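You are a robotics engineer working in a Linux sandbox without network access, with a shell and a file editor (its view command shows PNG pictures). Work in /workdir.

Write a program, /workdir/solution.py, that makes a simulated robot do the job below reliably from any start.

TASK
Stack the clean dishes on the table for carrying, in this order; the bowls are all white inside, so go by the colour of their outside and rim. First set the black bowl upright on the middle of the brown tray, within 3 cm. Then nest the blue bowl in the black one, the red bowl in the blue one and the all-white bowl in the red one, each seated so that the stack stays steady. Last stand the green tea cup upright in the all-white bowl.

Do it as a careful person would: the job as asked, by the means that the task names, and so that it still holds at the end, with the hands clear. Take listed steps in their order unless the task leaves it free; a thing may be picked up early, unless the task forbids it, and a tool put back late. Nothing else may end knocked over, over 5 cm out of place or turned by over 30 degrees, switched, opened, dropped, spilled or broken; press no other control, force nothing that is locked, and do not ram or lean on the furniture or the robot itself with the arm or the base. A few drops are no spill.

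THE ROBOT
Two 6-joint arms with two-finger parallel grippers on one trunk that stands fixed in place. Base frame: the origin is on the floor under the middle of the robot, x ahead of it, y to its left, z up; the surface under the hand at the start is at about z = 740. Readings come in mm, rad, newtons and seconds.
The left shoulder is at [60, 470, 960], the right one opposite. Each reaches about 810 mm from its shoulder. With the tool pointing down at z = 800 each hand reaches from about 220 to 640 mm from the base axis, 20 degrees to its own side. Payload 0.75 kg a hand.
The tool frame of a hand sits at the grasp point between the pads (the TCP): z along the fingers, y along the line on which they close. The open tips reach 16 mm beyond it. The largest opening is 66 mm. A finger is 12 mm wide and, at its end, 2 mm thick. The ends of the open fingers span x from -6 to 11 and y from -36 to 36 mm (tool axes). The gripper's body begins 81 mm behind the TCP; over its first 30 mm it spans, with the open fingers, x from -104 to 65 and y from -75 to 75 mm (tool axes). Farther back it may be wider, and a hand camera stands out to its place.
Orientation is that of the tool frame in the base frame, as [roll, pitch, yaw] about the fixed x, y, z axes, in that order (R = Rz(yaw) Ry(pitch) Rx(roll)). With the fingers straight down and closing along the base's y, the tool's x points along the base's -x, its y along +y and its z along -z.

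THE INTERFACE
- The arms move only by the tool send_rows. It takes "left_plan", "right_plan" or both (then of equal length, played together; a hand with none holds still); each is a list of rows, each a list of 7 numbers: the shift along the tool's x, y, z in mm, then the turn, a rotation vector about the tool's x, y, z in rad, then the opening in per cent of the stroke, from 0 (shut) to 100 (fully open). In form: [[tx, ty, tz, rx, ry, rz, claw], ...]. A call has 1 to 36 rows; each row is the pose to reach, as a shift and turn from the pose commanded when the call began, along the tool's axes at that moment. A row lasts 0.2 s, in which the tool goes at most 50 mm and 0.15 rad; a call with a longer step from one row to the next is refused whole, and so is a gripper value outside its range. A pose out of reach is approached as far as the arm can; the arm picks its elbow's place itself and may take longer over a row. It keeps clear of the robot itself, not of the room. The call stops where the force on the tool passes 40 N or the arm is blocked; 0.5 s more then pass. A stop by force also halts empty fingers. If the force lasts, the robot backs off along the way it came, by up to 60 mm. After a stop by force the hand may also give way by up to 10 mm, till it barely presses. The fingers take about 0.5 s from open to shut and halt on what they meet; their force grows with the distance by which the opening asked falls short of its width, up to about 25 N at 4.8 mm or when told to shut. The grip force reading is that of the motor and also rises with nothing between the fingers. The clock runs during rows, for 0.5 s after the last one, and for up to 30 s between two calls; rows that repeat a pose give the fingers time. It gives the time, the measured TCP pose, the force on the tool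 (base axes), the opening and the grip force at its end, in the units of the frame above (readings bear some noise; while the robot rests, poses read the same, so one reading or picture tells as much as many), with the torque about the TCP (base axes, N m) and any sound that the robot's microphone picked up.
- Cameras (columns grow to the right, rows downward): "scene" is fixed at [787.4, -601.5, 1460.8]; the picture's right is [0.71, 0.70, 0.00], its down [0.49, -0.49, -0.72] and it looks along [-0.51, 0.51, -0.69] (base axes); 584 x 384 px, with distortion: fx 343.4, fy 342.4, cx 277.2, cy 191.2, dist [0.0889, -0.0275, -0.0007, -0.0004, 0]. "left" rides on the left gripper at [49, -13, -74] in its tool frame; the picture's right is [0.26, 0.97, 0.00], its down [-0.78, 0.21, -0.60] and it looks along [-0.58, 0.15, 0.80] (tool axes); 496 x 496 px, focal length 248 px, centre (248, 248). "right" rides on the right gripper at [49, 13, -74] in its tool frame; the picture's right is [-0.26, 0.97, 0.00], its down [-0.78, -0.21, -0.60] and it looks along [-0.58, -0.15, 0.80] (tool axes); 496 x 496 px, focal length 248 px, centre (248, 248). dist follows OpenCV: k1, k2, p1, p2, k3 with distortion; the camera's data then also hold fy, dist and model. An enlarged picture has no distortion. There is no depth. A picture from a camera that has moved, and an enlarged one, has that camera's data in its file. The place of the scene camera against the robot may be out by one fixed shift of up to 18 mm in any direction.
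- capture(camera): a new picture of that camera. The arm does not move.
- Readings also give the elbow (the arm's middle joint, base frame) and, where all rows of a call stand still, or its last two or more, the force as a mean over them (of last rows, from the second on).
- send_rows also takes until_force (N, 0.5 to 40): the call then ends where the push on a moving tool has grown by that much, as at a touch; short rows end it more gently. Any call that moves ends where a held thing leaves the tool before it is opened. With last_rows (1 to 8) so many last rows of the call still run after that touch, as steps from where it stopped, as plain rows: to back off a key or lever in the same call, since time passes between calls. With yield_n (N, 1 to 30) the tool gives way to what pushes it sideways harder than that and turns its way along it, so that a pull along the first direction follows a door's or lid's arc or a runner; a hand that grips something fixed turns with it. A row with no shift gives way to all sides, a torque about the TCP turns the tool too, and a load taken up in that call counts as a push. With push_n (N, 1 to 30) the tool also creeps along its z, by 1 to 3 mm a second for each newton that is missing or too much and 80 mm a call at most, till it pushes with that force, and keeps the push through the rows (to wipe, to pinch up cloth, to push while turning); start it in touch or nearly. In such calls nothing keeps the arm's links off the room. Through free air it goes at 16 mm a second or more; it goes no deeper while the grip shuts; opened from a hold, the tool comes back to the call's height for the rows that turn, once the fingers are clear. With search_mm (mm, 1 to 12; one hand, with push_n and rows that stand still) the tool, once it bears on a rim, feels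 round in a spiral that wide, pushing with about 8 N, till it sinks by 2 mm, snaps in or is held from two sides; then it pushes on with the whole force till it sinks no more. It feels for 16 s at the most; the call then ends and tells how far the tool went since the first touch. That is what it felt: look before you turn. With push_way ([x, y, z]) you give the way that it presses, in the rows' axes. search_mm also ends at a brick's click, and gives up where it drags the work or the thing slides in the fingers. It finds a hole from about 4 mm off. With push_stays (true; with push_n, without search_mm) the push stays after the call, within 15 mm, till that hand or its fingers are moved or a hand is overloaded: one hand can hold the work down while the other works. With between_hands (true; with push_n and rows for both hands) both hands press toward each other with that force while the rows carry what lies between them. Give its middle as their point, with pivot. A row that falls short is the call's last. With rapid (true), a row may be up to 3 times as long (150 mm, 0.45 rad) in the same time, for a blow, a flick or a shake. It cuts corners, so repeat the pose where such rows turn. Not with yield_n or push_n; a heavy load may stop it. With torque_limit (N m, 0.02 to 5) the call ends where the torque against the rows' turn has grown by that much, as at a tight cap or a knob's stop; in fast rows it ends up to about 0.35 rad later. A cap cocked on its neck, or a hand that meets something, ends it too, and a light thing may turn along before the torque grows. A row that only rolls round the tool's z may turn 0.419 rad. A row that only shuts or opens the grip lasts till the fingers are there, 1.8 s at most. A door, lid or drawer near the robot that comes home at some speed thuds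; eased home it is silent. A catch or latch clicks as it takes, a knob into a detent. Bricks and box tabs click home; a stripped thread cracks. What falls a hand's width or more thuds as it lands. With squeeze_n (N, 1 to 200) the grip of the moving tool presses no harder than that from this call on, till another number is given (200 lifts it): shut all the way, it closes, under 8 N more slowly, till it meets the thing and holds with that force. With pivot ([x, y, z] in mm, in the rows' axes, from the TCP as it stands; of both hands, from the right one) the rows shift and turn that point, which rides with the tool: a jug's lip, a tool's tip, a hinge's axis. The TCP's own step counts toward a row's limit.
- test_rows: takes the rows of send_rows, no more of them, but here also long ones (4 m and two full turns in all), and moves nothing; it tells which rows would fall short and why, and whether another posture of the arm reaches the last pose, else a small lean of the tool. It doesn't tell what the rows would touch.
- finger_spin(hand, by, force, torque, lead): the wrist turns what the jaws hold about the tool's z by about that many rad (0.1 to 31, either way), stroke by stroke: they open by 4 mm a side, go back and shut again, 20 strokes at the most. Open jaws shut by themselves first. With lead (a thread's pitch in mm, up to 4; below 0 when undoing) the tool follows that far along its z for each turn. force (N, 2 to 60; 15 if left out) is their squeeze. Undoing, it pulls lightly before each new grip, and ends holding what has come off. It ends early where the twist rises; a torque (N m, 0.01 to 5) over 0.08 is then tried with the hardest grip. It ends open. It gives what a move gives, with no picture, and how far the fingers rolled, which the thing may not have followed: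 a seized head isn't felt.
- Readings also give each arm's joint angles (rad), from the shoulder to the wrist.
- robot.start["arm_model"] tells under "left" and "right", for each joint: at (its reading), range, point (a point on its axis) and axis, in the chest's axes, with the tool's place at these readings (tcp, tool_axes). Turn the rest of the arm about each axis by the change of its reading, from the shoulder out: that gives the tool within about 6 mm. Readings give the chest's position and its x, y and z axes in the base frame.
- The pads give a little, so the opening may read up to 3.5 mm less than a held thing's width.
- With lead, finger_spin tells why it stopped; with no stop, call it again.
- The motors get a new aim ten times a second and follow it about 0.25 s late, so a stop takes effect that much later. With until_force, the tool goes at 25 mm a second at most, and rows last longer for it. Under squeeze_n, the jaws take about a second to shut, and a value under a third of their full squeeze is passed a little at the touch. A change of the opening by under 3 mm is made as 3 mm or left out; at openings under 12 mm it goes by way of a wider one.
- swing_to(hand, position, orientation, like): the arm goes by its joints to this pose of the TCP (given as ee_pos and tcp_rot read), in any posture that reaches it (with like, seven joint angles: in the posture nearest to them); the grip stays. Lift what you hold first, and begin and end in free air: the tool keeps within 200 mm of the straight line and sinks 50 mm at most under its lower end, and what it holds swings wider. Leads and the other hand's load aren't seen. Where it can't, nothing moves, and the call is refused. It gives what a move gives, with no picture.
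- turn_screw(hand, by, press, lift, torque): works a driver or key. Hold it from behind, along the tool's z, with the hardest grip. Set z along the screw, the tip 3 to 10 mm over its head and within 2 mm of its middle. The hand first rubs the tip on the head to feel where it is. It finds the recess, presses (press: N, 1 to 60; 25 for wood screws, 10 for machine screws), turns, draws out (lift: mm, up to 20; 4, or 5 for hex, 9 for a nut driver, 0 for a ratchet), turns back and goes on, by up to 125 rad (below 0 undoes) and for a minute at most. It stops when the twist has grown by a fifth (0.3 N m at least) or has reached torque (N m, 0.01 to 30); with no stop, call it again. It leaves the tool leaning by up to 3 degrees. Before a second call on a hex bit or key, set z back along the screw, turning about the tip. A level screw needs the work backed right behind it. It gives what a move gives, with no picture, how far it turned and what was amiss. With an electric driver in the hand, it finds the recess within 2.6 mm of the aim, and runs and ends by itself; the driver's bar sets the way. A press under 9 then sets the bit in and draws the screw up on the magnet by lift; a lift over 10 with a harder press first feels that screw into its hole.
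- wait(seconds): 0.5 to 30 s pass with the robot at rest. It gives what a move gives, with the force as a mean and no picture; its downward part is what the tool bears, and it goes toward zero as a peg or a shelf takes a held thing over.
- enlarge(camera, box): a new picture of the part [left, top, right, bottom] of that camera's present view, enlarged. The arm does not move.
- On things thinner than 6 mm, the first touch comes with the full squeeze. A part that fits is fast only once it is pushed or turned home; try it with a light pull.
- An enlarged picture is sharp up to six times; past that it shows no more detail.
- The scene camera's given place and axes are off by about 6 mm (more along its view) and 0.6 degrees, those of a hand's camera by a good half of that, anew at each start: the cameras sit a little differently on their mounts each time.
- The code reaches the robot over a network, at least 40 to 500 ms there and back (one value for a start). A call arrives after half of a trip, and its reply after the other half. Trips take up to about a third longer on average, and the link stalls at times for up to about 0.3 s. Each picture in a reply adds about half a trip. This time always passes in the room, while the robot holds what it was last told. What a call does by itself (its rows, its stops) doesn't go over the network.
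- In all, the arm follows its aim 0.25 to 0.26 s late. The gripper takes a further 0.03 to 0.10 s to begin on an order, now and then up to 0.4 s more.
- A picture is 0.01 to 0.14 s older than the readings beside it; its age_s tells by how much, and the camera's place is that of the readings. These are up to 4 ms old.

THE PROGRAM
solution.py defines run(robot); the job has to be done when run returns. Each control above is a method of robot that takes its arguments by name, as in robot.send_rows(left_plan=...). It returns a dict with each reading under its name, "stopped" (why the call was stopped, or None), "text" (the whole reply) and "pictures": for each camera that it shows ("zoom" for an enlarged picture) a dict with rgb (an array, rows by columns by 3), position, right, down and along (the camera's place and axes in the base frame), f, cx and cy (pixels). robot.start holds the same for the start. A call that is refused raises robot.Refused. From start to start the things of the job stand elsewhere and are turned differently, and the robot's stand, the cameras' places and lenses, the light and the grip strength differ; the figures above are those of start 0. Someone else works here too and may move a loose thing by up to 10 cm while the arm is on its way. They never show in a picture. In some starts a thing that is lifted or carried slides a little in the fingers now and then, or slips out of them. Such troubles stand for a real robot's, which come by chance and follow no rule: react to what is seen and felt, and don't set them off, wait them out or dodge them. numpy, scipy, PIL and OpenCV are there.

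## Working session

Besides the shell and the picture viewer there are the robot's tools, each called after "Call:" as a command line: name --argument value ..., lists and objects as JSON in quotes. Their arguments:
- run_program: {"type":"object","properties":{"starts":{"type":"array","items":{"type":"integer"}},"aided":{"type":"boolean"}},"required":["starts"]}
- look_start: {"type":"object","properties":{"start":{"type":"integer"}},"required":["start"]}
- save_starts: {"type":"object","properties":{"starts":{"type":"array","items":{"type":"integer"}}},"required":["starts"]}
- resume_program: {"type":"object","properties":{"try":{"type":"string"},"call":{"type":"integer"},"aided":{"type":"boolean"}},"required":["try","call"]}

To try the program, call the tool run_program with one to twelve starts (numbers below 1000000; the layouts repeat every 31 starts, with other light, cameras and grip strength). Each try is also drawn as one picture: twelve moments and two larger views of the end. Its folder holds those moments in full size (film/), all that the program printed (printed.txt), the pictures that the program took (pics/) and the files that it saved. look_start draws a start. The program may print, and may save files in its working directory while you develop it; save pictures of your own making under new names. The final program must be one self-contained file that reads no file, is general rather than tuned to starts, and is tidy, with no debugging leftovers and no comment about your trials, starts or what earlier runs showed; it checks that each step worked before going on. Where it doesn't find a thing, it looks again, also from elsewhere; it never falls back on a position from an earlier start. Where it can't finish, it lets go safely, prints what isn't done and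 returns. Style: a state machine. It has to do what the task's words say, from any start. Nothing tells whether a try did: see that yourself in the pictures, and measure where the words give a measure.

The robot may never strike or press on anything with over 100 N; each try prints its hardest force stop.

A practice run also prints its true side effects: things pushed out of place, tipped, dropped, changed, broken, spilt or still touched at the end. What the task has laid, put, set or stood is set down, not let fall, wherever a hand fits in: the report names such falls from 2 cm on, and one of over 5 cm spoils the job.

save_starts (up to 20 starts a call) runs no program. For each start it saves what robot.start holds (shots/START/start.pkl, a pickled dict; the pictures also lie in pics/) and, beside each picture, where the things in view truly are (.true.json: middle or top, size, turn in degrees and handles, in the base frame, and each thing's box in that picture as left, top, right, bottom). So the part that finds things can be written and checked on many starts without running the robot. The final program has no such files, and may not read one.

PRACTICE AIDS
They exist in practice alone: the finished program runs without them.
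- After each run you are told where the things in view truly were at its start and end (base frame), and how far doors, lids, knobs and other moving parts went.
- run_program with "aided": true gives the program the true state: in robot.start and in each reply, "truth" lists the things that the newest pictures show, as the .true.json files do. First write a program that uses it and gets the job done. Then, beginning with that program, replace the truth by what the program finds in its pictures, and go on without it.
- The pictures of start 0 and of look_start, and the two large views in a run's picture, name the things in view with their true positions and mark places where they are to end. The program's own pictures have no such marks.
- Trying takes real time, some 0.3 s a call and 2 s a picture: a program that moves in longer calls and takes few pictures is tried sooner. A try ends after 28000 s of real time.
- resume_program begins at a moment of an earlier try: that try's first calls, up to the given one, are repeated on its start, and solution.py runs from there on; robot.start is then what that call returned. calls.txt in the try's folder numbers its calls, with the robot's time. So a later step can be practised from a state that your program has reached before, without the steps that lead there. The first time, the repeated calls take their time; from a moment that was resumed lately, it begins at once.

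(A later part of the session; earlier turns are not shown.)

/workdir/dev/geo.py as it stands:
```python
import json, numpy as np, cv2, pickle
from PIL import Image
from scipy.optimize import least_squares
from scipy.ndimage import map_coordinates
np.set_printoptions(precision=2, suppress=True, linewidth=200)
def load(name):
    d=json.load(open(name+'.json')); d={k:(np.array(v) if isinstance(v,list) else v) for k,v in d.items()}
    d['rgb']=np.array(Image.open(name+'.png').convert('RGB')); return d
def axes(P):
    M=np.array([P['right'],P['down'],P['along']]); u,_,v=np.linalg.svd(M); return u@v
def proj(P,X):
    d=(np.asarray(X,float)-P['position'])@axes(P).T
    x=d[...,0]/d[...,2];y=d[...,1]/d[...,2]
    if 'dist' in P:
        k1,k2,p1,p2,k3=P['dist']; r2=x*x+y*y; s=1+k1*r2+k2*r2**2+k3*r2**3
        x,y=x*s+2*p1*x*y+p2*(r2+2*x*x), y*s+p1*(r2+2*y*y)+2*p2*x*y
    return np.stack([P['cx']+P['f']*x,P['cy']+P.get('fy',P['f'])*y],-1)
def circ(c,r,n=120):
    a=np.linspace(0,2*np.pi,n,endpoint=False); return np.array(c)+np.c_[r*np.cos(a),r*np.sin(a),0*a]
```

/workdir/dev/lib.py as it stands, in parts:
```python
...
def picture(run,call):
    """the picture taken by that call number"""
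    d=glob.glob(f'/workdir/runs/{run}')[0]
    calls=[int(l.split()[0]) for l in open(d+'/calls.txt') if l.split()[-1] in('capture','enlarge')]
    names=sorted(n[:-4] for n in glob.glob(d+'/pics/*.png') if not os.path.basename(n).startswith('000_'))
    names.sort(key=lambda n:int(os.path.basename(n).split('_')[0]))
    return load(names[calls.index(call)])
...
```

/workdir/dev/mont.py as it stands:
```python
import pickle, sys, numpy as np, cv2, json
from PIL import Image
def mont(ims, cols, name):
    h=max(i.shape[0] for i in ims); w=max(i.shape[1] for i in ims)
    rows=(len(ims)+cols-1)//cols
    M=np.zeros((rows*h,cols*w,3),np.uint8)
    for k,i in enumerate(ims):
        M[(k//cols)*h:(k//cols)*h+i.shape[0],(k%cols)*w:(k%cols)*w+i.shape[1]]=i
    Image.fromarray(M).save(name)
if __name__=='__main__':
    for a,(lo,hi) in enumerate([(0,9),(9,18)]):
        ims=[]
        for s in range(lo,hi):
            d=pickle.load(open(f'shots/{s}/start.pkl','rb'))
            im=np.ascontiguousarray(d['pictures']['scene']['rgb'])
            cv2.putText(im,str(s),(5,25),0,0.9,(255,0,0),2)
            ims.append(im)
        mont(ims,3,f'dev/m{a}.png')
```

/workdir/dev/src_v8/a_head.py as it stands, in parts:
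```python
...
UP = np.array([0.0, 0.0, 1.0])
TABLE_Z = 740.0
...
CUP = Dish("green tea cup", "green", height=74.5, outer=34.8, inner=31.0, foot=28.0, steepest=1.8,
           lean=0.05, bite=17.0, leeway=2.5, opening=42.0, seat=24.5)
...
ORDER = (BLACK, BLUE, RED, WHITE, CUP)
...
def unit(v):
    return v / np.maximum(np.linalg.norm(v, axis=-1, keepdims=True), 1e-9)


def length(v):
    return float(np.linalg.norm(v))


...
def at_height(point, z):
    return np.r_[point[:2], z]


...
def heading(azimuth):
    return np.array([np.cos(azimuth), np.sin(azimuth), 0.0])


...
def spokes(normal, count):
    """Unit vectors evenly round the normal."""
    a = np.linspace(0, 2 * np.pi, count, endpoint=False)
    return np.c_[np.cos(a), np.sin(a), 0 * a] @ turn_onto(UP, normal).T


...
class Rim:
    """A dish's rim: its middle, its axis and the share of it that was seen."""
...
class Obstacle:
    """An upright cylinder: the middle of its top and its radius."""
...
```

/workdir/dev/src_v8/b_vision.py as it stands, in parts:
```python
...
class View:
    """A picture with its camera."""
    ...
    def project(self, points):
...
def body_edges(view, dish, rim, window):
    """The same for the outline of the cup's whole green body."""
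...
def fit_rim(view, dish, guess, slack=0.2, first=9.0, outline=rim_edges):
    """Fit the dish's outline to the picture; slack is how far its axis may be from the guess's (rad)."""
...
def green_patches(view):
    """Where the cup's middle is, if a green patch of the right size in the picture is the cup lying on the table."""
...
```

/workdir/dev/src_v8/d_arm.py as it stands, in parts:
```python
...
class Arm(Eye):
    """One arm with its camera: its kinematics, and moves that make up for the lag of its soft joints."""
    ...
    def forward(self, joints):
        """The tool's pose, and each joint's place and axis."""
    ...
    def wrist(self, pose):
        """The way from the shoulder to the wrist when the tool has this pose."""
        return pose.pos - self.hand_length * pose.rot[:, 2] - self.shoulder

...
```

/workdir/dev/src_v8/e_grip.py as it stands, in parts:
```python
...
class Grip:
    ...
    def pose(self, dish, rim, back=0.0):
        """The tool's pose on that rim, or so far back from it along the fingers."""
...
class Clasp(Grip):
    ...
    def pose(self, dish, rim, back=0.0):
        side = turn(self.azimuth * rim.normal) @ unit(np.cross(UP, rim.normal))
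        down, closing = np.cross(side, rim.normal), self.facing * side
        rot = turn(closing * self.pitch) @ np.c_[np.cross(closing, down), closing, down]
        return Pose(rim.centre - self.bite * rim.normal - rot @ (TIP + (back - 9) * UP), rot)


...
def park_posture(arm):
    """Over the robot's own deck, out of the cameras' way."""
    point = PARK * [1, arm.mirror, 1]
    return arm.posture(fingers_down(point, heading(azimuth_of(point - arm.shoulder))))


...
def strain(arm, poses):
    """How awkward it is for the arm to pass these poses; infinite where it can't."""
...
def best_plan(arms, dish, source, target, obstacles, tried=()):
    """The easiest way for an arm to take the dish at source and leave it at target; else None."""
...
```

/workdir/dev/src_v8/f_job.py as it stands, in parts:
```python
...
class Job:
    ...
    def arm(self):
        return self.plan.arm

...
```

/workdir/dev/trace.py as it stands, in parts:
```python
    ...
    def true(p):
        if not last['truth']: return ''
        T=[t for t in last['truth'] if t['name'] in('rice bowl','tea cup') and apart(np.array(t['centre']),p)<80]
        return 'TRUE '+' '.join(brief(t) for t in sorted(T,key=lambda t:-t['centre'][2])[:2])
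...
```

```bash
cd /workdir && sed -n 1,110p runs/043_start21/trace.txt | cut -c1-230; sed -n 1,22p runs/043_start21/forces.txt
```

```text
offsets [array([ 2.4, -2.7, -4.7]), array([-3.7, -1. ,  5.4])]
SURVEY #180 t0
   #182 find_dishes green [552.  18. 819.] d[ -4.  -8. -10.] n0.9 s0.95  TRUE [570   0 778]t0y167
   #184 stack_fault white [392.  17. 857.] d[-18.  17.   6.] n0.3 s0.81  TRUE [409  -3 821]t0y-109 [410  -2 808]t1y-73
CHOOSE #184 t0
    green left az 167/126 f-1 p0.60 c4.2 tray [386.5  16.5 760. ] cans [] shift [0. 0. 0.]
WATCH #184 t0
   #187 find_stack white [417.  15. 872.] d[ 1.  1. -2.] n4.1 s0.92  TRUE [409  -3 821]t0y-109 [410  -2 808]t1y-73
REACH #187 t245
   #189 reach green [570.  -0. 807.] d[ 18. -18. -12.] n2.6 s0.99  TRUE [570   0 778]t0y167
STRADDLE #189 t252
   #191 straddle green [568.  -3. 810.] d[-0. -0.  1.] n1.9 s0.79 togo [ 2.8 -0.9 37.3] TRUE [570   0 778]t0y167
   #193 straddle green [569.  -3. 811.] d[1. 0. 1.] n2.3 s0.74 togo [-32.1  13.2  39.1] TRUE [570   0 778]t0y167
   #195 straddle green [570.  -2. 811.] d[ 2.  1. -0.] n2.1 s0.77 togo [-59.   28.7  73.9] TRUE [570   0 778]t0y167
   #197 straddle green [569.  -2. 811.] d[ 1.  2. -0.] n2.3 s0.74 togo [-57.   23.8  69.9] TRUE [570   0 778]t0y167
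   #199 straddle green [569.  -2. 810.] d[ 1.  1. -0.] n2.5 s0.74 togo [-39.2  11.2  61. ] TRUE [570   0 778]t0y167
   #201 straddle green [568.  -2. 810.] d[ 1.  1. -0.] n2.0 s0.68 togo [-19.7 -18.8  67.4] TRUE [570   0 778]t0y167
   #203 straddle green NONE  TRUE [570   0 778]t0y167
   SETBACK the fingers don't get round the green tea cup's rim
RECOVER #203 t273
SURVEY #205 t279
   #210 find_dishes green [553.  19. 820.] d[ -3.  -8. -10.] n1.1 s0.94  TRUE [570   0 778]t0y167
   #212 stack_fault white [392.  17. 857.] d[-0. -0.  6.] n0.4 s0.85  TRUE [409  -3 821]t0y-109 [410  -2 808]t1y-73
CHOOSE #212 t291
    green left az 198/126 f-1 p0.45 c4.5 tray [386.5  16.5 760. ] cans [] shift [0. 0. 0.]
WATCH #212 t291
   #215 find_stack white [419.  16. 875.] d[ 1.  2. -2.] n4.2 s0.92  TRUE [409  -3 821]t0y-109 [410  -2 808]t1y-73
REACH #215 t298
   #218 reach green NONE  TRUE [570   0 778]t0y167
   SETBACK the green tea cup isn't where it was seen
RECOVER #218 t304
SURVEY #218 t304
   #223 find_dishes green [552.  18. 819.] d[ -4.  -8. -10.] n1.1 s0.97  TRUE [570   0 778]t0y167
   #225 stack_fault white [393.  18. 858.] d[1. 1. 7.] n0.5 s0.85  TRUE [409  -3 821]t0y-109 [410  -2 808]t1y-73
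CHOOSE #225 t317
    green left az 168/126 f-1 p0.60 c4.9 tray [386.5  16.5 760. ] cans [] shift [0. 0. 0.]
WATCH #225 t317
   #228 find_stack white [419.  16. 875.] d[ 1.  1. -2.] n4.1 s0.93  TRUE [409  -3 821]t0y-109 [410  -2 808]t1y-73
REACH #228 t324
   #231 reach green NONE  TRUE [570   0 778]t0y167
   SETBACK the green tea cup isn't where it was seen
RECOVER #231 t331
SURVEY #231 t331
   #236 find_dishes green [552.  18. 819.] d[ -4.  -8. -10.] n1.1 s0.96  TRUE [570   0 778]t0y167
   #238 stack_fault white [393.  17. 858.] d[-0. -0.  7.] n0.5 s0.85  TRUE [409  -3 821]t0y-109 [410  -2 808]t1y-73
CHOOSE #238 t337
    green left az 168/126 f1 p-0.60 c5.1 tray [386.5  16.5 760. ] cans [] shift [0. 0. 0.]
WATCH #238 t337
   #241 find_stack white [419.  16. 875.] d[ 1.  1. -3.] n4.1 s0.93  TRUE [409  -3 821]t0y-109 [410  -2 808]t1y-73
REACH #241 t344
   #244 reach green NONE  TRUE [570   0 778]t0y167
   SETBACK the green tea cup isn't where it was seen
RECOVER #244 t348
SURVEY #246 t351
   #251 find_dishes green [552.  18. 819.] d[ -4.  -9. -11.] n1.1 s0.97  TRUE [570   0 778]t0y167
   #253 stack_fault white [393.  17. 858.] d[0. 0. 7.] n0.5 s0.85  TRUE [409  -3 821]t0y-109 [410  -2 808]t1y-73
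CHOOSE #253 t356
    green left az 197/126 f1 p-0.45 c5.3 tray [386.5  16.5 760. ] cans [] shift [0. 0. 0.]
WATCH #253 t356
   #256 find_stack white [416.  15. 872.] d[ 0.  0. -1.] n4.1 s0.92  TRUE [409  -3 821]t0y-109 [410  -2 808]t1y-73
REACH #256 t363
   #259 reach green NONE  TRUE [570   0 778]t0y167
   SETBACK the green tea cup isn't where it was seen
RECOVER #259 t371
SURVEY #259 t371
   #264 find_dishes green [552.  18. 820.] d[ -3.  -8. -10.] n1.2 s0.94  TRUE [570   0 778]t0y167
   #266 stack_fault white [393.  17. 858.] d[0. 0. 7.] n0.5 s0.85  TRUE [409  -3 821]t0y-109 [410  -2 808]t1y-73
CHOOSE #266 t376
    green left az 198/126 f-1 p0.45 c5.3 tray [386.5  16.5 760. ] cans [] shift [0. 0. 0.]
WATCH #266 t376
   #269 find_stack white [417.  14. 871.] d[ 1.  1. -1.] n4.2 s0.92  TRUE [409  -3 821]t0y-109 [410  -2 808]t1y-73
REACH #269 t383
   #273 reach green NONE  TRUE [570   0 778]t0y167
   SETBACK the green tea cup isn't where it was seen
RECOVER #273 t387
SURVEY #275 t389
   #281 find_dishes green [552.  18. 819.] d[ -4.  -9. -10.] n1.1 s0.95  TRUE [570   0 778]t0y167
   #283 stack_fault white [393.  17. 858.] d[-0. -0.  7.] n0.5 s0.85  TRUE [409  -3 821]t0y-109 [410  -2 808]t1y-73
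CHOOSE #283 t397
    green left az 167/126 f-1 p0.60 c5.6 tray [386.5  16.5 760. ] cans [] shift [0. 0. 0.]
WATCH #283 t397
   #286 find_stack white [416.  14. 872.] d[ 1.  1. -1.] n4.1 s0.92  TRUE [409  -3 821]t0y-109 [410  -2 808]t1y-73
REACH #286 t405
   #290 reach green NONE  TRUE [570   0 778]t0y167
   SETBACK the green tea cup isn't where it was seen
RECOVER #290 t408
SURVEY #290 t408
   #295 find_dishes green [552.  18. 820.] d[ -3.  -8. -10.] n1.1 s0.95  TRUE [570   0 778]t0y167
   #297 stack_fault white [393.  17. 857.] d[-0. -0.  6.] n0.5 s0.85  TRUE [409  -3 821]t0y-109 [410  -2 808]t1y-73
CHOOSE #297 t422
    green left az 168/126 f1 p-0.60 c5.8 tray [386.5  16.5 760. ] cans [] shift [0. 0. 0.]
WATCH #297 t422
   #300 find_stack white [416.  20. 867.] d[ 1.  1. -3.] n4.2 s0.87  TRUE [409  -3 821]t0y-109 [410  -2 808]t1y-73
REACH #300 t430
   #303 reach green NONE  TRUE [570   0 778]t0y167
   SETBACK the green tea cup isn't where it was seen
RECOVER #303 t434
SURVEY #306 t439
   #311 find_dishes green [552.  18. 819.] d[ -4.  -9. -10.] n1.1 s0.94  TRUE [570   0 778]t0y167
   #313 stack_fault white [393.  17. 858.] d[0. 0. 7.] n0.5 s0.85  TRUE [409  -3 821]t0y-109 [410  -2 808]t1y-73
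CHOOSE #313 t451
    green left az 47/76 f-1 p-0.60 c6.1 tray [386.5  16.5 760. ] cans [] shift [0. 0. 0.]
WATCH #313 t451
   #316 find_stack white [417.  14. 872.] d[ 1.  1. -1.] n4.2 s0.92  TRUE [409  -3 821]t0y-109 [410  -2 808]t1y-73
REACH #316 t458
   SETBACK a move was stopped (the other arm is in the way)
RECOVER #316 t458
SURVEY #316 t458
   #320 find_dishes green [553.  19. 821.] d[-3. -8. -9.] n1.3 s0.93  TRUE [570   0 778]t0y167
   #322 stack_fault white [393.  17. 858.] d[-0. -0.  7.] n0.5 s0.85  TRUE [409  -3 821]t0y-109 [410  -2 808]t1y-73
185 right -5.1 -4.6 -2.1 0.871 -0.229 1.904 0.225 0.885 -0.239 65.9 13
188 left -17.4 8.9 -0.7 0.48 0.803 0.897 0.569 1.279 1.71 65.9 33
190 left -25.1 16.3 0.8 0.593 1.138 0.517 0.511 1.26 1.817 42.1 12
192 left 20.1 -14.1 -5.2 0.623 1.194 0.351 0.517 1.267 1.855 42.1 6
194 left 16.3 -12.5 -2.6 0.616 1.134 0.33 0.524 1.288 1.866 42.1 7
196 left 29.2 -19.9 -0.7 0.623 1.072 0.471 0.527 1.22 1.833 42.1 16
198 left 26.0 -19.0 -2.1 0.62 1.005 0.66 0.539 1.131 1.782 42.1 10
200 left 21.1 -15.1 -3.2 0.618 0.831 1.026 0.574 0.965 1.681 42.1 9
202 left 13.4 -9.2 -4.7 0.62 0.449 1.778 0.7 0.6 1.489 42.1 10
204 left 10.7 -8.4 -4.3 0.588 0.367 1.824 0.38 2.079 2.325 42.1 19
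205 left 5.6 -2.9 -3.1 0.59 0.367 1.824 0.408 2.187 2.384 65.9 29
206 right 2.9 11.1 2.2 1.389 -0.309 2.053 -0.007 1.398 0.012 65.9 13
207 left 0.1 -0.2 -6.4 0.792 -0.831 1.52 0.171 1.588 2.244 65.9 36
208 left 3.7 4.1 -8.3 2.334 -0.41 1.388 -1.576 2.124 1.161 65.9 23
213 right 0.9 1.6 -5.8 0.855 -0.377 1.909 0.202 1.03 -0.218 65.9 13
216 left -0.8 1.7 -6.6 2.773 -0.457 1.995 -3.053 1.391 1.604 65.9 36
217 left -2.0 -1.6 5.3 2.873 -0.344 2.204 -3.058 1.552 1.939 65.9 14
219 right 1.2 1.5 4.1 1.391 -0.3 2.053 -0.002 1.384 0.009 65.9 13
220 left 7.5 9.4 -2.2 2.307 -0.017 2.138 -3.046 1.663 0.55 65.9 36
221 left 7.1 10.7 -1.6 2.231 0.017 2.112 -3.058 1.648 0.581 65.9 20
226 right 1.9 1.5 -2.1 0.855 -0.374 1.902 0.208 1.025 -0.216 65.9 13
229 left -8.7 -10.0 -1.4 2.208 -0.016 2.166 -3.056 1.67 3.054 65.9 36
```

```bash
cd /workdir && sed -n 1,16p runs/043_start21/lags.txt | python -c "
import sys,numpy as np
np.set_printoptions(precision=3,suppress=True,linewidth=200)
for l in sys.stdin:
    x=np.array(l.split(),float); print(x[:4].astype(int),'\n  from',x[4:10],'\n  want',x[10:16],'\n  got ',x[16:22],'\n  cmd ',x[22:28])
"; python -c "
import pickle; s=pickle.load(open('shots/21/start.pkl','rb')); print(s['arm_model']['left']['range'])"
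```

```text
[185  -1   1   0] 
  from [ 1.381 -0.298  2.04   0.     1.388  0.002] 
  want [ 0.881 -0.225  1.904  0.21   0.879 -0.225] 
  got  [ 0.871 -0.229  1.904  0.225  0.885 -0.239] 
  cmd  [ 0.878 -0.21   1.899  0.214  0.859 -0.227]
[188   1   1   0] 
  from [ 1.384 -0.291  2.051  0.002  1.395 -0.005] 
  want [0.482 0.799 0.893 0.578 1.29  1.7  ] 
  got  [0.48  0.803 0.897 0.569 1.279 1.71 ] 
  cmd  [0.479 0.798 0.888 0.582 1.27  1.709]
[190   1   1   0] 
  from [0.48  0.803 0.897 0.569 1.279 1.71 ] 
  want [0.593 1.155 0.488 0.518 1.27  1.825] 
  got  [0.593 1.138 0.517 0.511 1.26  1.817] 
  cmd  [0.598 1.148 0.479 0.512 1.267 1.824]
[192   1   1   0] 
  from [0.593 1.138 0.517 0.511 1.26  1.817] 
  want [0.62  1.202 0.259 0.517 1.307 1.881] 
  got  [0.623 1.194 0.351 0.517 1.267 1.855] 
  cmd  [0.624 1.21  0.22  0.519 1.314 1.889]
[194   1   1   0] 
  from [0.623 1.194 0.351 0.517 1.267 1.855] 
  want [0.62  1.202 0.2   0.514 1.339 1.898] 
  got  [0.616 1.134 0.33  0.524 1.288 1.866] 
  cmd  [0.615 1.218 0.069 0.515 1.386 1.932]
[196   1   1   0] 
  from [0.616 1.134 0.33  0.524 1.288 1.866] 
  want [0.62  1.202 0.2   0.513 1.338 1.899] 
  got  [0.623 1.072 0.471 0.527 1.22  1.833] 
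  cmd  [ 0.625  1.285 -0.061  0.504  1.437  1.965]
[198   1   1   0] 
  from [0.623 1.072 0.471 0.527 1.22  1.833] 
  want [0.621 1.202 0.271 0.517 1.305 1.88 ] 
  got  [0.62  1.005 0.66  0.539 1.131 1.782] 
  cmd  [ 0.617  1.415 -0.261  0.495  1.522  2.012]
[200   1   1   0] 
  from [0.62  1.005 0.66  0.539 1.131 1.782] 
  want [0.621 1.202 0.284 0.518 1.299 1.876] 
  got  [0.618 0.831 1.026 0.574 0.965 1.681] 
  cmd  [ 0.617  1.61  -0.637  0.474  1.69   2.105]
[202   1   1   0] 
  from [0.618 0.831 1.026 0.574 0.965 1.681] 
  want [0.621 1.202 0.277 0.519 1.302 1.877] 
  got  [0.62  0.449 1.778 0.7   0.6   1.489] 
  cmd  [ 0.623  1.978 -1.386  0.419  2.027  2.302]
[204   1   1   0] 
  from [0.62  0.449 1.778 0.7   0.6   1.489] 
  want [0.593 0.369 1.81  0.666 0.651 1.512] 
  got  [0.588 0.367 1.824 0.38  2.079 2.325] 
  cmd  [0.59  0.344 1.822 0.385 2.077 2.325]
[205   1   1   0] 
  from [0.588 0.367 1.824 0.38  2.079 2.325] 
  want [0.588 0.282 1.764 0.416 2.179 2.392] 
  got  [0.59  0.367 1.824 0.408 2.187 2.384] 
  cmd  [ 0.59   0.259 -1.4    0.43   2.177  2.392]
[206  -1   1   0] 
  from [ 0.869 -0.225  1.899  0.227  0.883 -0.239] 
  want [ 1.381 -0.295  2.048 -0.     1.389 -0.001] 
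  got  [ 1.389 -0.309  2.053 -0.007  1.398  0.012] 
  cmd  [ 1.389 -0.307  2.06  -0.011  1.381  0.011]
[208   1   1   0] 
  from [0.59  0.365 1.826 0.408 2.189 2.384] 
  want [ 1.381 -0.295  2.048  0.     1.389 -0.001] 
  got  [ 2.334 -0.41   1.388 -1.576  2.124  1.161] 
  cmd  [ 1.389 -0.4    2.046  0.005  1.379 -0.007]
[213  -1   1   0] 
  from [ 1.391 -0.312  2.056 -0.009  1.4    0.012] 
  want [ 0.865 -0.378  1.908  0.2    1.028 -0.208] 
  got  [ 0.855 -0.377  1.909  0.202  1.03  -0.218] 
  cmd  [ 0.865 -0.379  1.903  0.196  1.002 -0.208]
[217   1   1   0] 
  from [ 2.334 -0.408  1.386 -1.576  2.124  1.161] 
  want [0.681 0.628 1.114 0.228 1.021 2.462] 
  got  [ 2.873 -0.344  2.204 -3.058  1.552  1.939] 
  cmd  [-0.264  2.15  -2.11   1.808  0.276  2.469]
[219  -1   1   0] 
  from [ 0.853 -0.379  1.906  0.204  1.028 -0.218] 
  want [ 1.381 -0.295  2.048 -0.     1.389 -0.001] 
  got  [ 1.391 -0.3    2.053 -0.002  1.384  0.009] 
  cmd  [ 1.391 -0.27   2.055 -0.006  1.372  0.009]
[[-3.05433, 3.05433], [-1.81514, 1.22173], [0.0, 0.0], [0.03491, 3.10669], [-3.05433, 3.05433], [-1.8326, 2.19911], [-3.05433, 3.05433]]
```

```bash
cd /workdir/dev && cat > t60.py <<'E'
import glob,numpy as np
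np.set_printoptions(precision=3,suppress=True,linewidth=200)
A=[];names=[]
for f in sorted(glob.glob('/workdir/runs/0[34]*/lags.txt')):
    if '043_' in f: continue
    x=np.atleast_2d(np.loadtxt(f))
    if x.size==0: continue
    A.append(x); names+= [f.split('/')[-2]]*len(x)
A=np.vstack(A); names=np.array(names); print(len(A),len(set(names)))
want,got,cmd=A[:,10:16],A[:,16:22],A[:,22:28]; free=A[:,2]>0
for nm,d in (('cmd-got free',(cmd-got)[free]),('cmd-want',cmd-want),('want-got free',(want-got)[free]),('want-got not free',(want-got)[~free])):
    print(nm); print(np.percentile(d,[0,.1,1,50,99,99.9,100],axis=0))
k=np.argsort(want[:,2]); seen=set()
for i in k[:150]:
    if names[i] in seen: continue
    seen.add(names[i]); print(names[i],A[i,:4].astype(int),want[i],got[i]-want[i])
print(np.sort(want[:,1])[-10:])
E
python t60.py; cat t51.py | head -20
```

```text
6455 60
cmd-got free
[[-0.017 -0.07  -0.086 -0.068 -0.044 -0.051]
 [-0.014 -0.059 -0.065 -0.053 -0.039 -0.04 ]
 [-0.01  -0.046 -0.037 -0.029 -0.03  -0.018]
 [-0.    -0.001 -0.006 -0.001 -0.013  0.003]
 [ 0.011  0.027  0.018  0.019  0.006  0.029]
 [ 0.014  0.035  0.025  0.035  0.017  0.05 ]
 [ 0.017  0.04   0.052  0.041  0.022  0.066]]
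cmd-want
[[-0.139 -0.114 -0.086 -0.171 -0.043 -0.054]
 [-0.015 -0.057 -0.065 -0.066 -0.038 -0.039]
 [-0.011 -0.044 -0.036 -0.032 -0.029 -0.017]
 [ 0.     0.005 -0.005 -0.001 -0.013  0.003]
 [ 0.011  0.029  0.017  0.019  0.006  0.032]
 [ 0.015  0.04   0.027  0.033  0.018  0.063]
 [ 0.018  0.052  0.135  0.041  0.085  0.755]]
want-got free
[[-0.024 -0.04  -0.074 -0.053 -0.038 -0.052]
 [-0.017 -0.027 -0.041 -0.039 -0.026 -0.038]
 [-0.012 -0.017 -0.022 -0.021 -0.016 -0.02 ]
 [ 0.     0.    -0.     0.    -0.    -0.   ]
 [ 0.011  0.014  0.021  0.019  0.017  0.02 ]
 [ 0.016  0.028  0.042  0.037  0.029  0.032]
 [ 0.024  0.033  0.052  0.049  0.035  0.041]]
want-got not free
[[-0.01  -0.015 -0.145 -0.024 -0.094 -0.74 ]
 [-0.009 -0.009 -0.034 -0.018 -0.031 -0.141]
 [-0.006 -0.005 -0.012 -0.012 -0.013 -0.015]
 [ 0.     0.002  0.     0.    -0.001  0.   ]
 [ 0.004  0.018  0.009  0.013  0.011  0.014]
 [ 0.008  0.025  0.015  0.032  0.014  0.022]
 [ 0.142  0.114  0.021  0.16   0.022  0.026]]
034_start198 [235  -1   1   0] [ 0.579  1.084  0.5   -0.102  1.581 -1.505] [ 0.004 -0.014  0.025  0.003 -0.017  0.002]
038_start219 [289   1   1   0] [ 0.445  0.887  0.546 -0.001  1.708 -1.986] [-0.005 -0.002  0.013  0.003 -0.01   0.005]
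038_start225 [208   1   1   0] [ 0.589  0.814  0.57   0.214  1.898 -0.017] [ 0.001  0.003  0.018 -0.002 -0.017 -0.   ]
034_start193 [178  -1   1   0] [0.501 0.89  0.571 0.252 1.902 2.068] [-0.007  0.011 -0.021 -0.001  0.     0.004]
034_start188 [52  1  1  0] [ 0.722  0.866  0.586 -0.     1.69  -2.824] [-0.003 -0.009  0.009  0.003 -0.012 -0.002]
036_start199 [364  -1   1   0] [ 0.115  0.852  0.612 -0.001  1.677 -2.265] [ 0.004  0.    -0.01   0.001  0.006  0.014]
034_start200 [266   1   0   0] [ 0.618  1.199  0.617  0.094  0.788 -2.468] [ 0.002 -0.01   0.02  -0.003 -0.01   0.005]
034_start192 [240   1   0   0] [0.548 1.158 0.634 0.347 1.034 0.231] [ 0.002 -0.008  0.015  0.004 -0.003 -0.004]
039_start234 [84 -1  1  0] [0.948 0.829 0.655 0.    1.657 2.777] [ 0.     0.012 -0.004 -0.003 -0.011  0.005]
038_start220 [327   1   0   0] [ 0.715  1.141  0.672 -0.002  0.927 -1.591] [ 0.001 -0.008  0.01  -0.005 -0.004  0.006]
038_start217 [248  -1   1   0] [ 0.5    0.978  0.705  0.064  1.434 -1.629] [ 0.003 -0.011  0.019 -0.006 -0.022  0.008]
038_start224 [224  -1   1   0] [ 0.688  0.973  0.717 -0.088  1.387 -2.079] [-0.002 -0.02   0.042 -0.003 -0.034  0.   ]
039_start230 [174   1   1   0] [ 0.759  0.971  0.748  0.03   1.199 -0.533] [-0.003 -0.009  0.015  0.005 -0.017 -0.003]
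040_start258 [209   1   0   0] [0.605 1.171 0.774 0.744 0.612 1.505] [-0.003 -0.005  0.01   0.008 -0.003 -0.011]
037_start187 [554  -1   1   0] [ 0.704  0.95   0.775 -0.007  1.302 -0.056] [ 0.003 -0.004  0.003  0.     0.    -0.   ]
034_start191 [150  -1   1   0] [1.059 0.763 0.778 0.    1.6   2.779] [-0.    -0.016  0.009  0.007 -0.01  -0.006]
040_start249 [184  -1   1   0] [ 0.408  0.768  0.78   0.001  1.545 -1.564] [-0.001 -0.    -0.005  0.008  0.003 -0.012]
040_start256 [218   1   1   1] [0.428 0.993 0.784 0.17  0.943 2.521] [-0.002  0.009  0.008  0.006 -0.002 -0.008]
040_start250 [198  -1   1   1] [ 0.635  0.959  0.801  0.071  1.141 -0.524] [ 0.     0.004 -0.012 -0.001  0.007  0.   ]
030_start205 [175   1   1   0] [0.542 1.04  0.812 0.582 0.861 2.228] [-0.001 -0.005  0.012 -0.008 -0.015  0.008]
039_start236 [182   1   1   1] [0.55  0.999 0.815 0.556 0.877 2.268] [ 0.     0.003  0.007  0.004  0.003 -0.013]
039_start232 [178   1   1   0] [0.656 0.778 0.824 0.173 1.414 1.995] [-0.002 -0.003  0.    -0.002 -0.002  0.   ]
033_start169 [244  -1   0   0] [ 0.739  1.134  0.831 -0.151  0.444 -2.046] [-0.001  0.002 -0.007  0.007  0.006 -0.01 ]
040_start251 [175  -1   1   0] [0.729 0.94  0.843 0.146 0.999 2.572] [-0.003 -0.008  0.014 -0.006 -0.013  0.009]
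040_start248 [171  -1   1   0] [0.477 0.912 0.843 0.172 1.299 2.015] [-0.001 -0.01   0.01  -0.008 -0.009 -0.01 ]
038_start226 [232  -1   1   1] [ 0.616  0.917  0.876  0.07   1.037 -0.535] [ 0.     0.001  0.     0.002  0.003 -0.001]
030_start159 [167   1   1   0] [ 0.639  0.899  0.877  0.081  1.116 -0.509] [-0.002 -0.011  0.025  0.003 -0.023 -0.004]
034_start195 [295  -1   1   1] [ 0.621  0.91   0.881  0.068  1.039 -0.54 ] [ 0.     0.01  -0.001 -0.     0.001 -0.001]
030_start194 [151  -1   1   1] [ 1.123  0.917  0.891 -0.297  0.781 -2.204] [-0.001 -0.004  0.004 -0.01  -0.008 -0.002]
034_start199 [285   1   1   0] [0.755 0.903 0.894 0.032 1.095 2.631] [ 0.001 -0.009  0.019 -0.001 -0.016  0.003]
034_start187 [231  -1   1   0] [ 0.452  0.886  0.894 -0.074  1.339 -1.522] [-0.002 -0.013  0.022  0.004 -0.025 -0.009]
040_start257 [172  -1   1   0] [ 0.621  0.946  0.897  0.069  0.991 -0.517] [ 0.004 -0.002  0.005 -0.004  0.     0.002]
034_start190 [351  -1   1   1] [ 1.249  0.803  0.902 -0.522  1.593 -1.358] [ 0.001  0.019  0.009  0.028 -0.004 -0.014]
[1.13  1.134 1.137 1.138 1.141 1.158 1.169 1.171 1.196 1.199]
from lib import *
from multiprocessing import Pool
class R: pass
r=R(); r.start=pickle.load(open('/workdir/shots/0/start.pkl','rb')); arms=[]; arms+=[Arm(r,h,arms) for h in('left','right')]
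for b in arms: b.joints=park_posture(b)
def one(k):
    s,rep=k%20,k//20; rng=np.random.default_rng(k)
    T=json.load(open(f'/workdir/shots/{s}/pics/000_scene.true.json'))['things']; tr=[t for t in T if 'tray' in t['name']][0]; T.remove(tr)
    c=np.array(tr['centre']); cup=np.array(T[4]['centre'])+37*UP+rep*np.r_[rng.normal(size=2)*25,0]
    seat=Rim(at_height(c,885.),UP); ob=[Obstacle(at_height(c,860.),58)]+[Obstacle(np.r_[t['centre'][:2],862.],45) for t in T if 'can' in t['name']]
    src=Rim(cup,UP); p=best_plan(arms,CUP,src,seat,ob)
    if p is None: return s,None
    way=p.way(CUP,src,seat); rooms=[round(p.arm.room(way,j,loaded=True)) for j in watch_postures(p.arm.other,seat.centre-10*UP)]
    lean=-p.leave.pose(CUP,seat).rot[:,2]@heading(azimuth_of(p.arm.other.shoulder-c))
    return s,p.arm.name[0],'p%.2f f%d c%.1f lean %.2f'%(p.take.pitch,p.take.facing,p.cost,lean),rooms
with Pool(2) as P: O=P.map(one,range(40))
for o in O:
    if o[1] is None or max(o[3])<75 or 'p0.00' not in o[2]: print(*o)
```

```bash
cd /workdir/dev && cat > t61.py <<'E'
from lib import *
from multiprocessing import Pool
class R: pass
r=R(); r.start=pickle.load(open('/workdir/shots/0/start.pkl','rb')); arms=[]; arms+=[Arm(r,h,arms) for h in('left','right')]
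for b in arms: b.joints=park_posture(b)
def layout(s):
    T=json.load(open(f'/workdir/shots/{s}/pics/000_scene.true.json'))['things']; tr=[t for t in T if 'tray' in t['name']][0]; T.remove(tr)
    return np.array(tr['centre']),[np.array(t['centre']) for t in T[:5]],[np.array(t['centre']) for t in T if 'can' in t['name']]
def setup(s,k,e):
    c,P,cans=layout(s); d=ORDER[k]
    src=Rim(at_height(P[k]+e,TABLE_Z+d.height),UP); top=805.+17*(k-1); seat=Rim(at_height(c+e,top+d.seat if k else 805.),UP)
    ob=[Obstacle(at_height(c+e,top),58)]*(k>0)+[Obstacle(at_height(p+e,862.),45) for p in cans]+[Obstacle(at_height(P[j]+e,TABLE_Z+ORDER[j].height),ORDER[j].outer) for j in range(k+1,5)]
    return d,src,seat,ob
def one(a):
    s,k=a; out=[]
    for az in (0,np.pi/2,np.pi*.75,np.pi,np.pi*1.25,-np.pi/2):
        e=30*heading(az); d,src,seat,ob=setup(s,k,e); _,src0,seat0,_=setup(s,k,0*e)
        p=best_plan(arms,d,src,seat,ob)
        if p is None: out.append('NOPLAN'); continue
        wt=length(p.arm.wrist(p.take.pose(d,src0))); wl=length(p.arm.wrist(p.leave.pose(d,seat0))); st=strain(p.arm,[p.take.pose(d,src0)]); x=''
        if st>4:
            q=best_plan([p.arm],d,src0,seat,ob); q2=best_plan(arms,d,src0,seat,ob)
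            x='->'+(' none' if q is None else 'p%.2f st%.1f'%(q.take.pitch,strain(q.arm,[q.take.pose(d,src0)])))+(' / none' if q2 is None else ' / %s c%.1f'%(q2.arm.name[0],q2.cost))
        if st>4 or wl>600: out.append('%s p%.2f c%.1f take %d leave %d st%.1f %s'%(p.arm.name[0],p.take.pitch,p.cost,wt,wl,st,x))
    return s,ORDER[k].colour,out
if __name__=='__main__':
    with Pool(2) as P: O=P.map(one,list(product(range(31),range(5))),1)
    for o in O:
        if o[2]: print(o[0],o[1],' | '.join(o[2]))
    a=arms[0]
    for e in(.2,.35,.45,.6,.8,1.): j=np.array([.5,.8,e,0,1.3,0]); print(e,length(a.wrist(a.forward(j)[0])))
E
time python t61.py
```

```text
3 green r p0.30 c2.0 take 594 leave 471 st4.2 ->p0.45 st1.0 / r c2.6
21 green l p0.60 c4.5 take 601 leave 559 stinf ->p0.45 st3.8 / r c4.7 | l p0.60 c3.5 take 604 leave 564 stinf ->p0.60 st1.1 / r c4.1 | l p0.60 c4.4 take 607 leave 568 stinf ->p0.60 st1.1 / l c4.7 | r p0.60 c3.5 take 604 leave 564 stinf ->p0.60 st1.1 / l c4.1 | r p0.60 c4.5 take 601 leave 559 stinf ->p0.45 st3.8 / l c4.7
25 green r p0.45 c2.5 take 595 leave 470 stinf ->p0.60 st1.5 / r c3.5
0.2 605.741949815334
0.35 603.9538663879674
0.45 600.8741131354464
0.6 593.4421826755938
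0.8 578.3532254771508
1.0 557.486216798871
real	4m2.942s
user	7m24.010s
sys	0m0.336s
```

```bash
cd /workdir/dev && cat > t62.py <<'E'
from lib import *
v=View(picture('041_start20',269)); ims=[]
for m in green_patches(v):
    F=[]
    for el in (0.05,0.6):
        for az in np.arange(8)*np.pi/4:
            n=unit(heading(az)*np.cos(el)+UP*np.sin(el))
            f=fit_rim(v,CUP,Rim(m+37*n+8*UP*(el>.3),n),0.3,16.,body_edges)
            if f is not None and f.seen>.55: print(el,round(az,2),f.centre,f.normal,round(f.seen,2)); F.append(f)
    for f in sorted(F,key=lambda f:-f.seen)[:3]:
        im=np.ascontiguousarray(np.clip(v.rgb,0,255).astype(np.uint8)); c=v.project(m).astype(int)
        im=cv2.resize(im[c[1]-60:c[1]+60,c[0]-60:c[0]+60],None,fx=4,fy=4,interpolation=cv2.INTER_CUBIC)
        for q in np.r_[v.project(body_edges(v,CUP,f,2.)[0]),v.project(f.centre+CUP.outer*spokes(f.normal,40))]: cv2.circle(im,tuple(((q-c+60.5)*4).astype(int).tolist()),1,(255,0,0),-1)
        ims.append(im)
mont(ims,3,'m.png')
E
python t62.py
```

```text
0.05 3.14 [457.45  65.16 794.71] [-0.85 -0.1   0.52] 0.81
0.05 3.93 [454.43  59.74 787.15] [-0.93 -0.31  0.19] 0.71
0.6 2.36 [460.92  72.07 805.34] [-0.78 -0.01  0.63] 0.77
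0.6 3.14 [457.21  64.65 794.01] [-0.84 -0.1   0.53] 0.82
```

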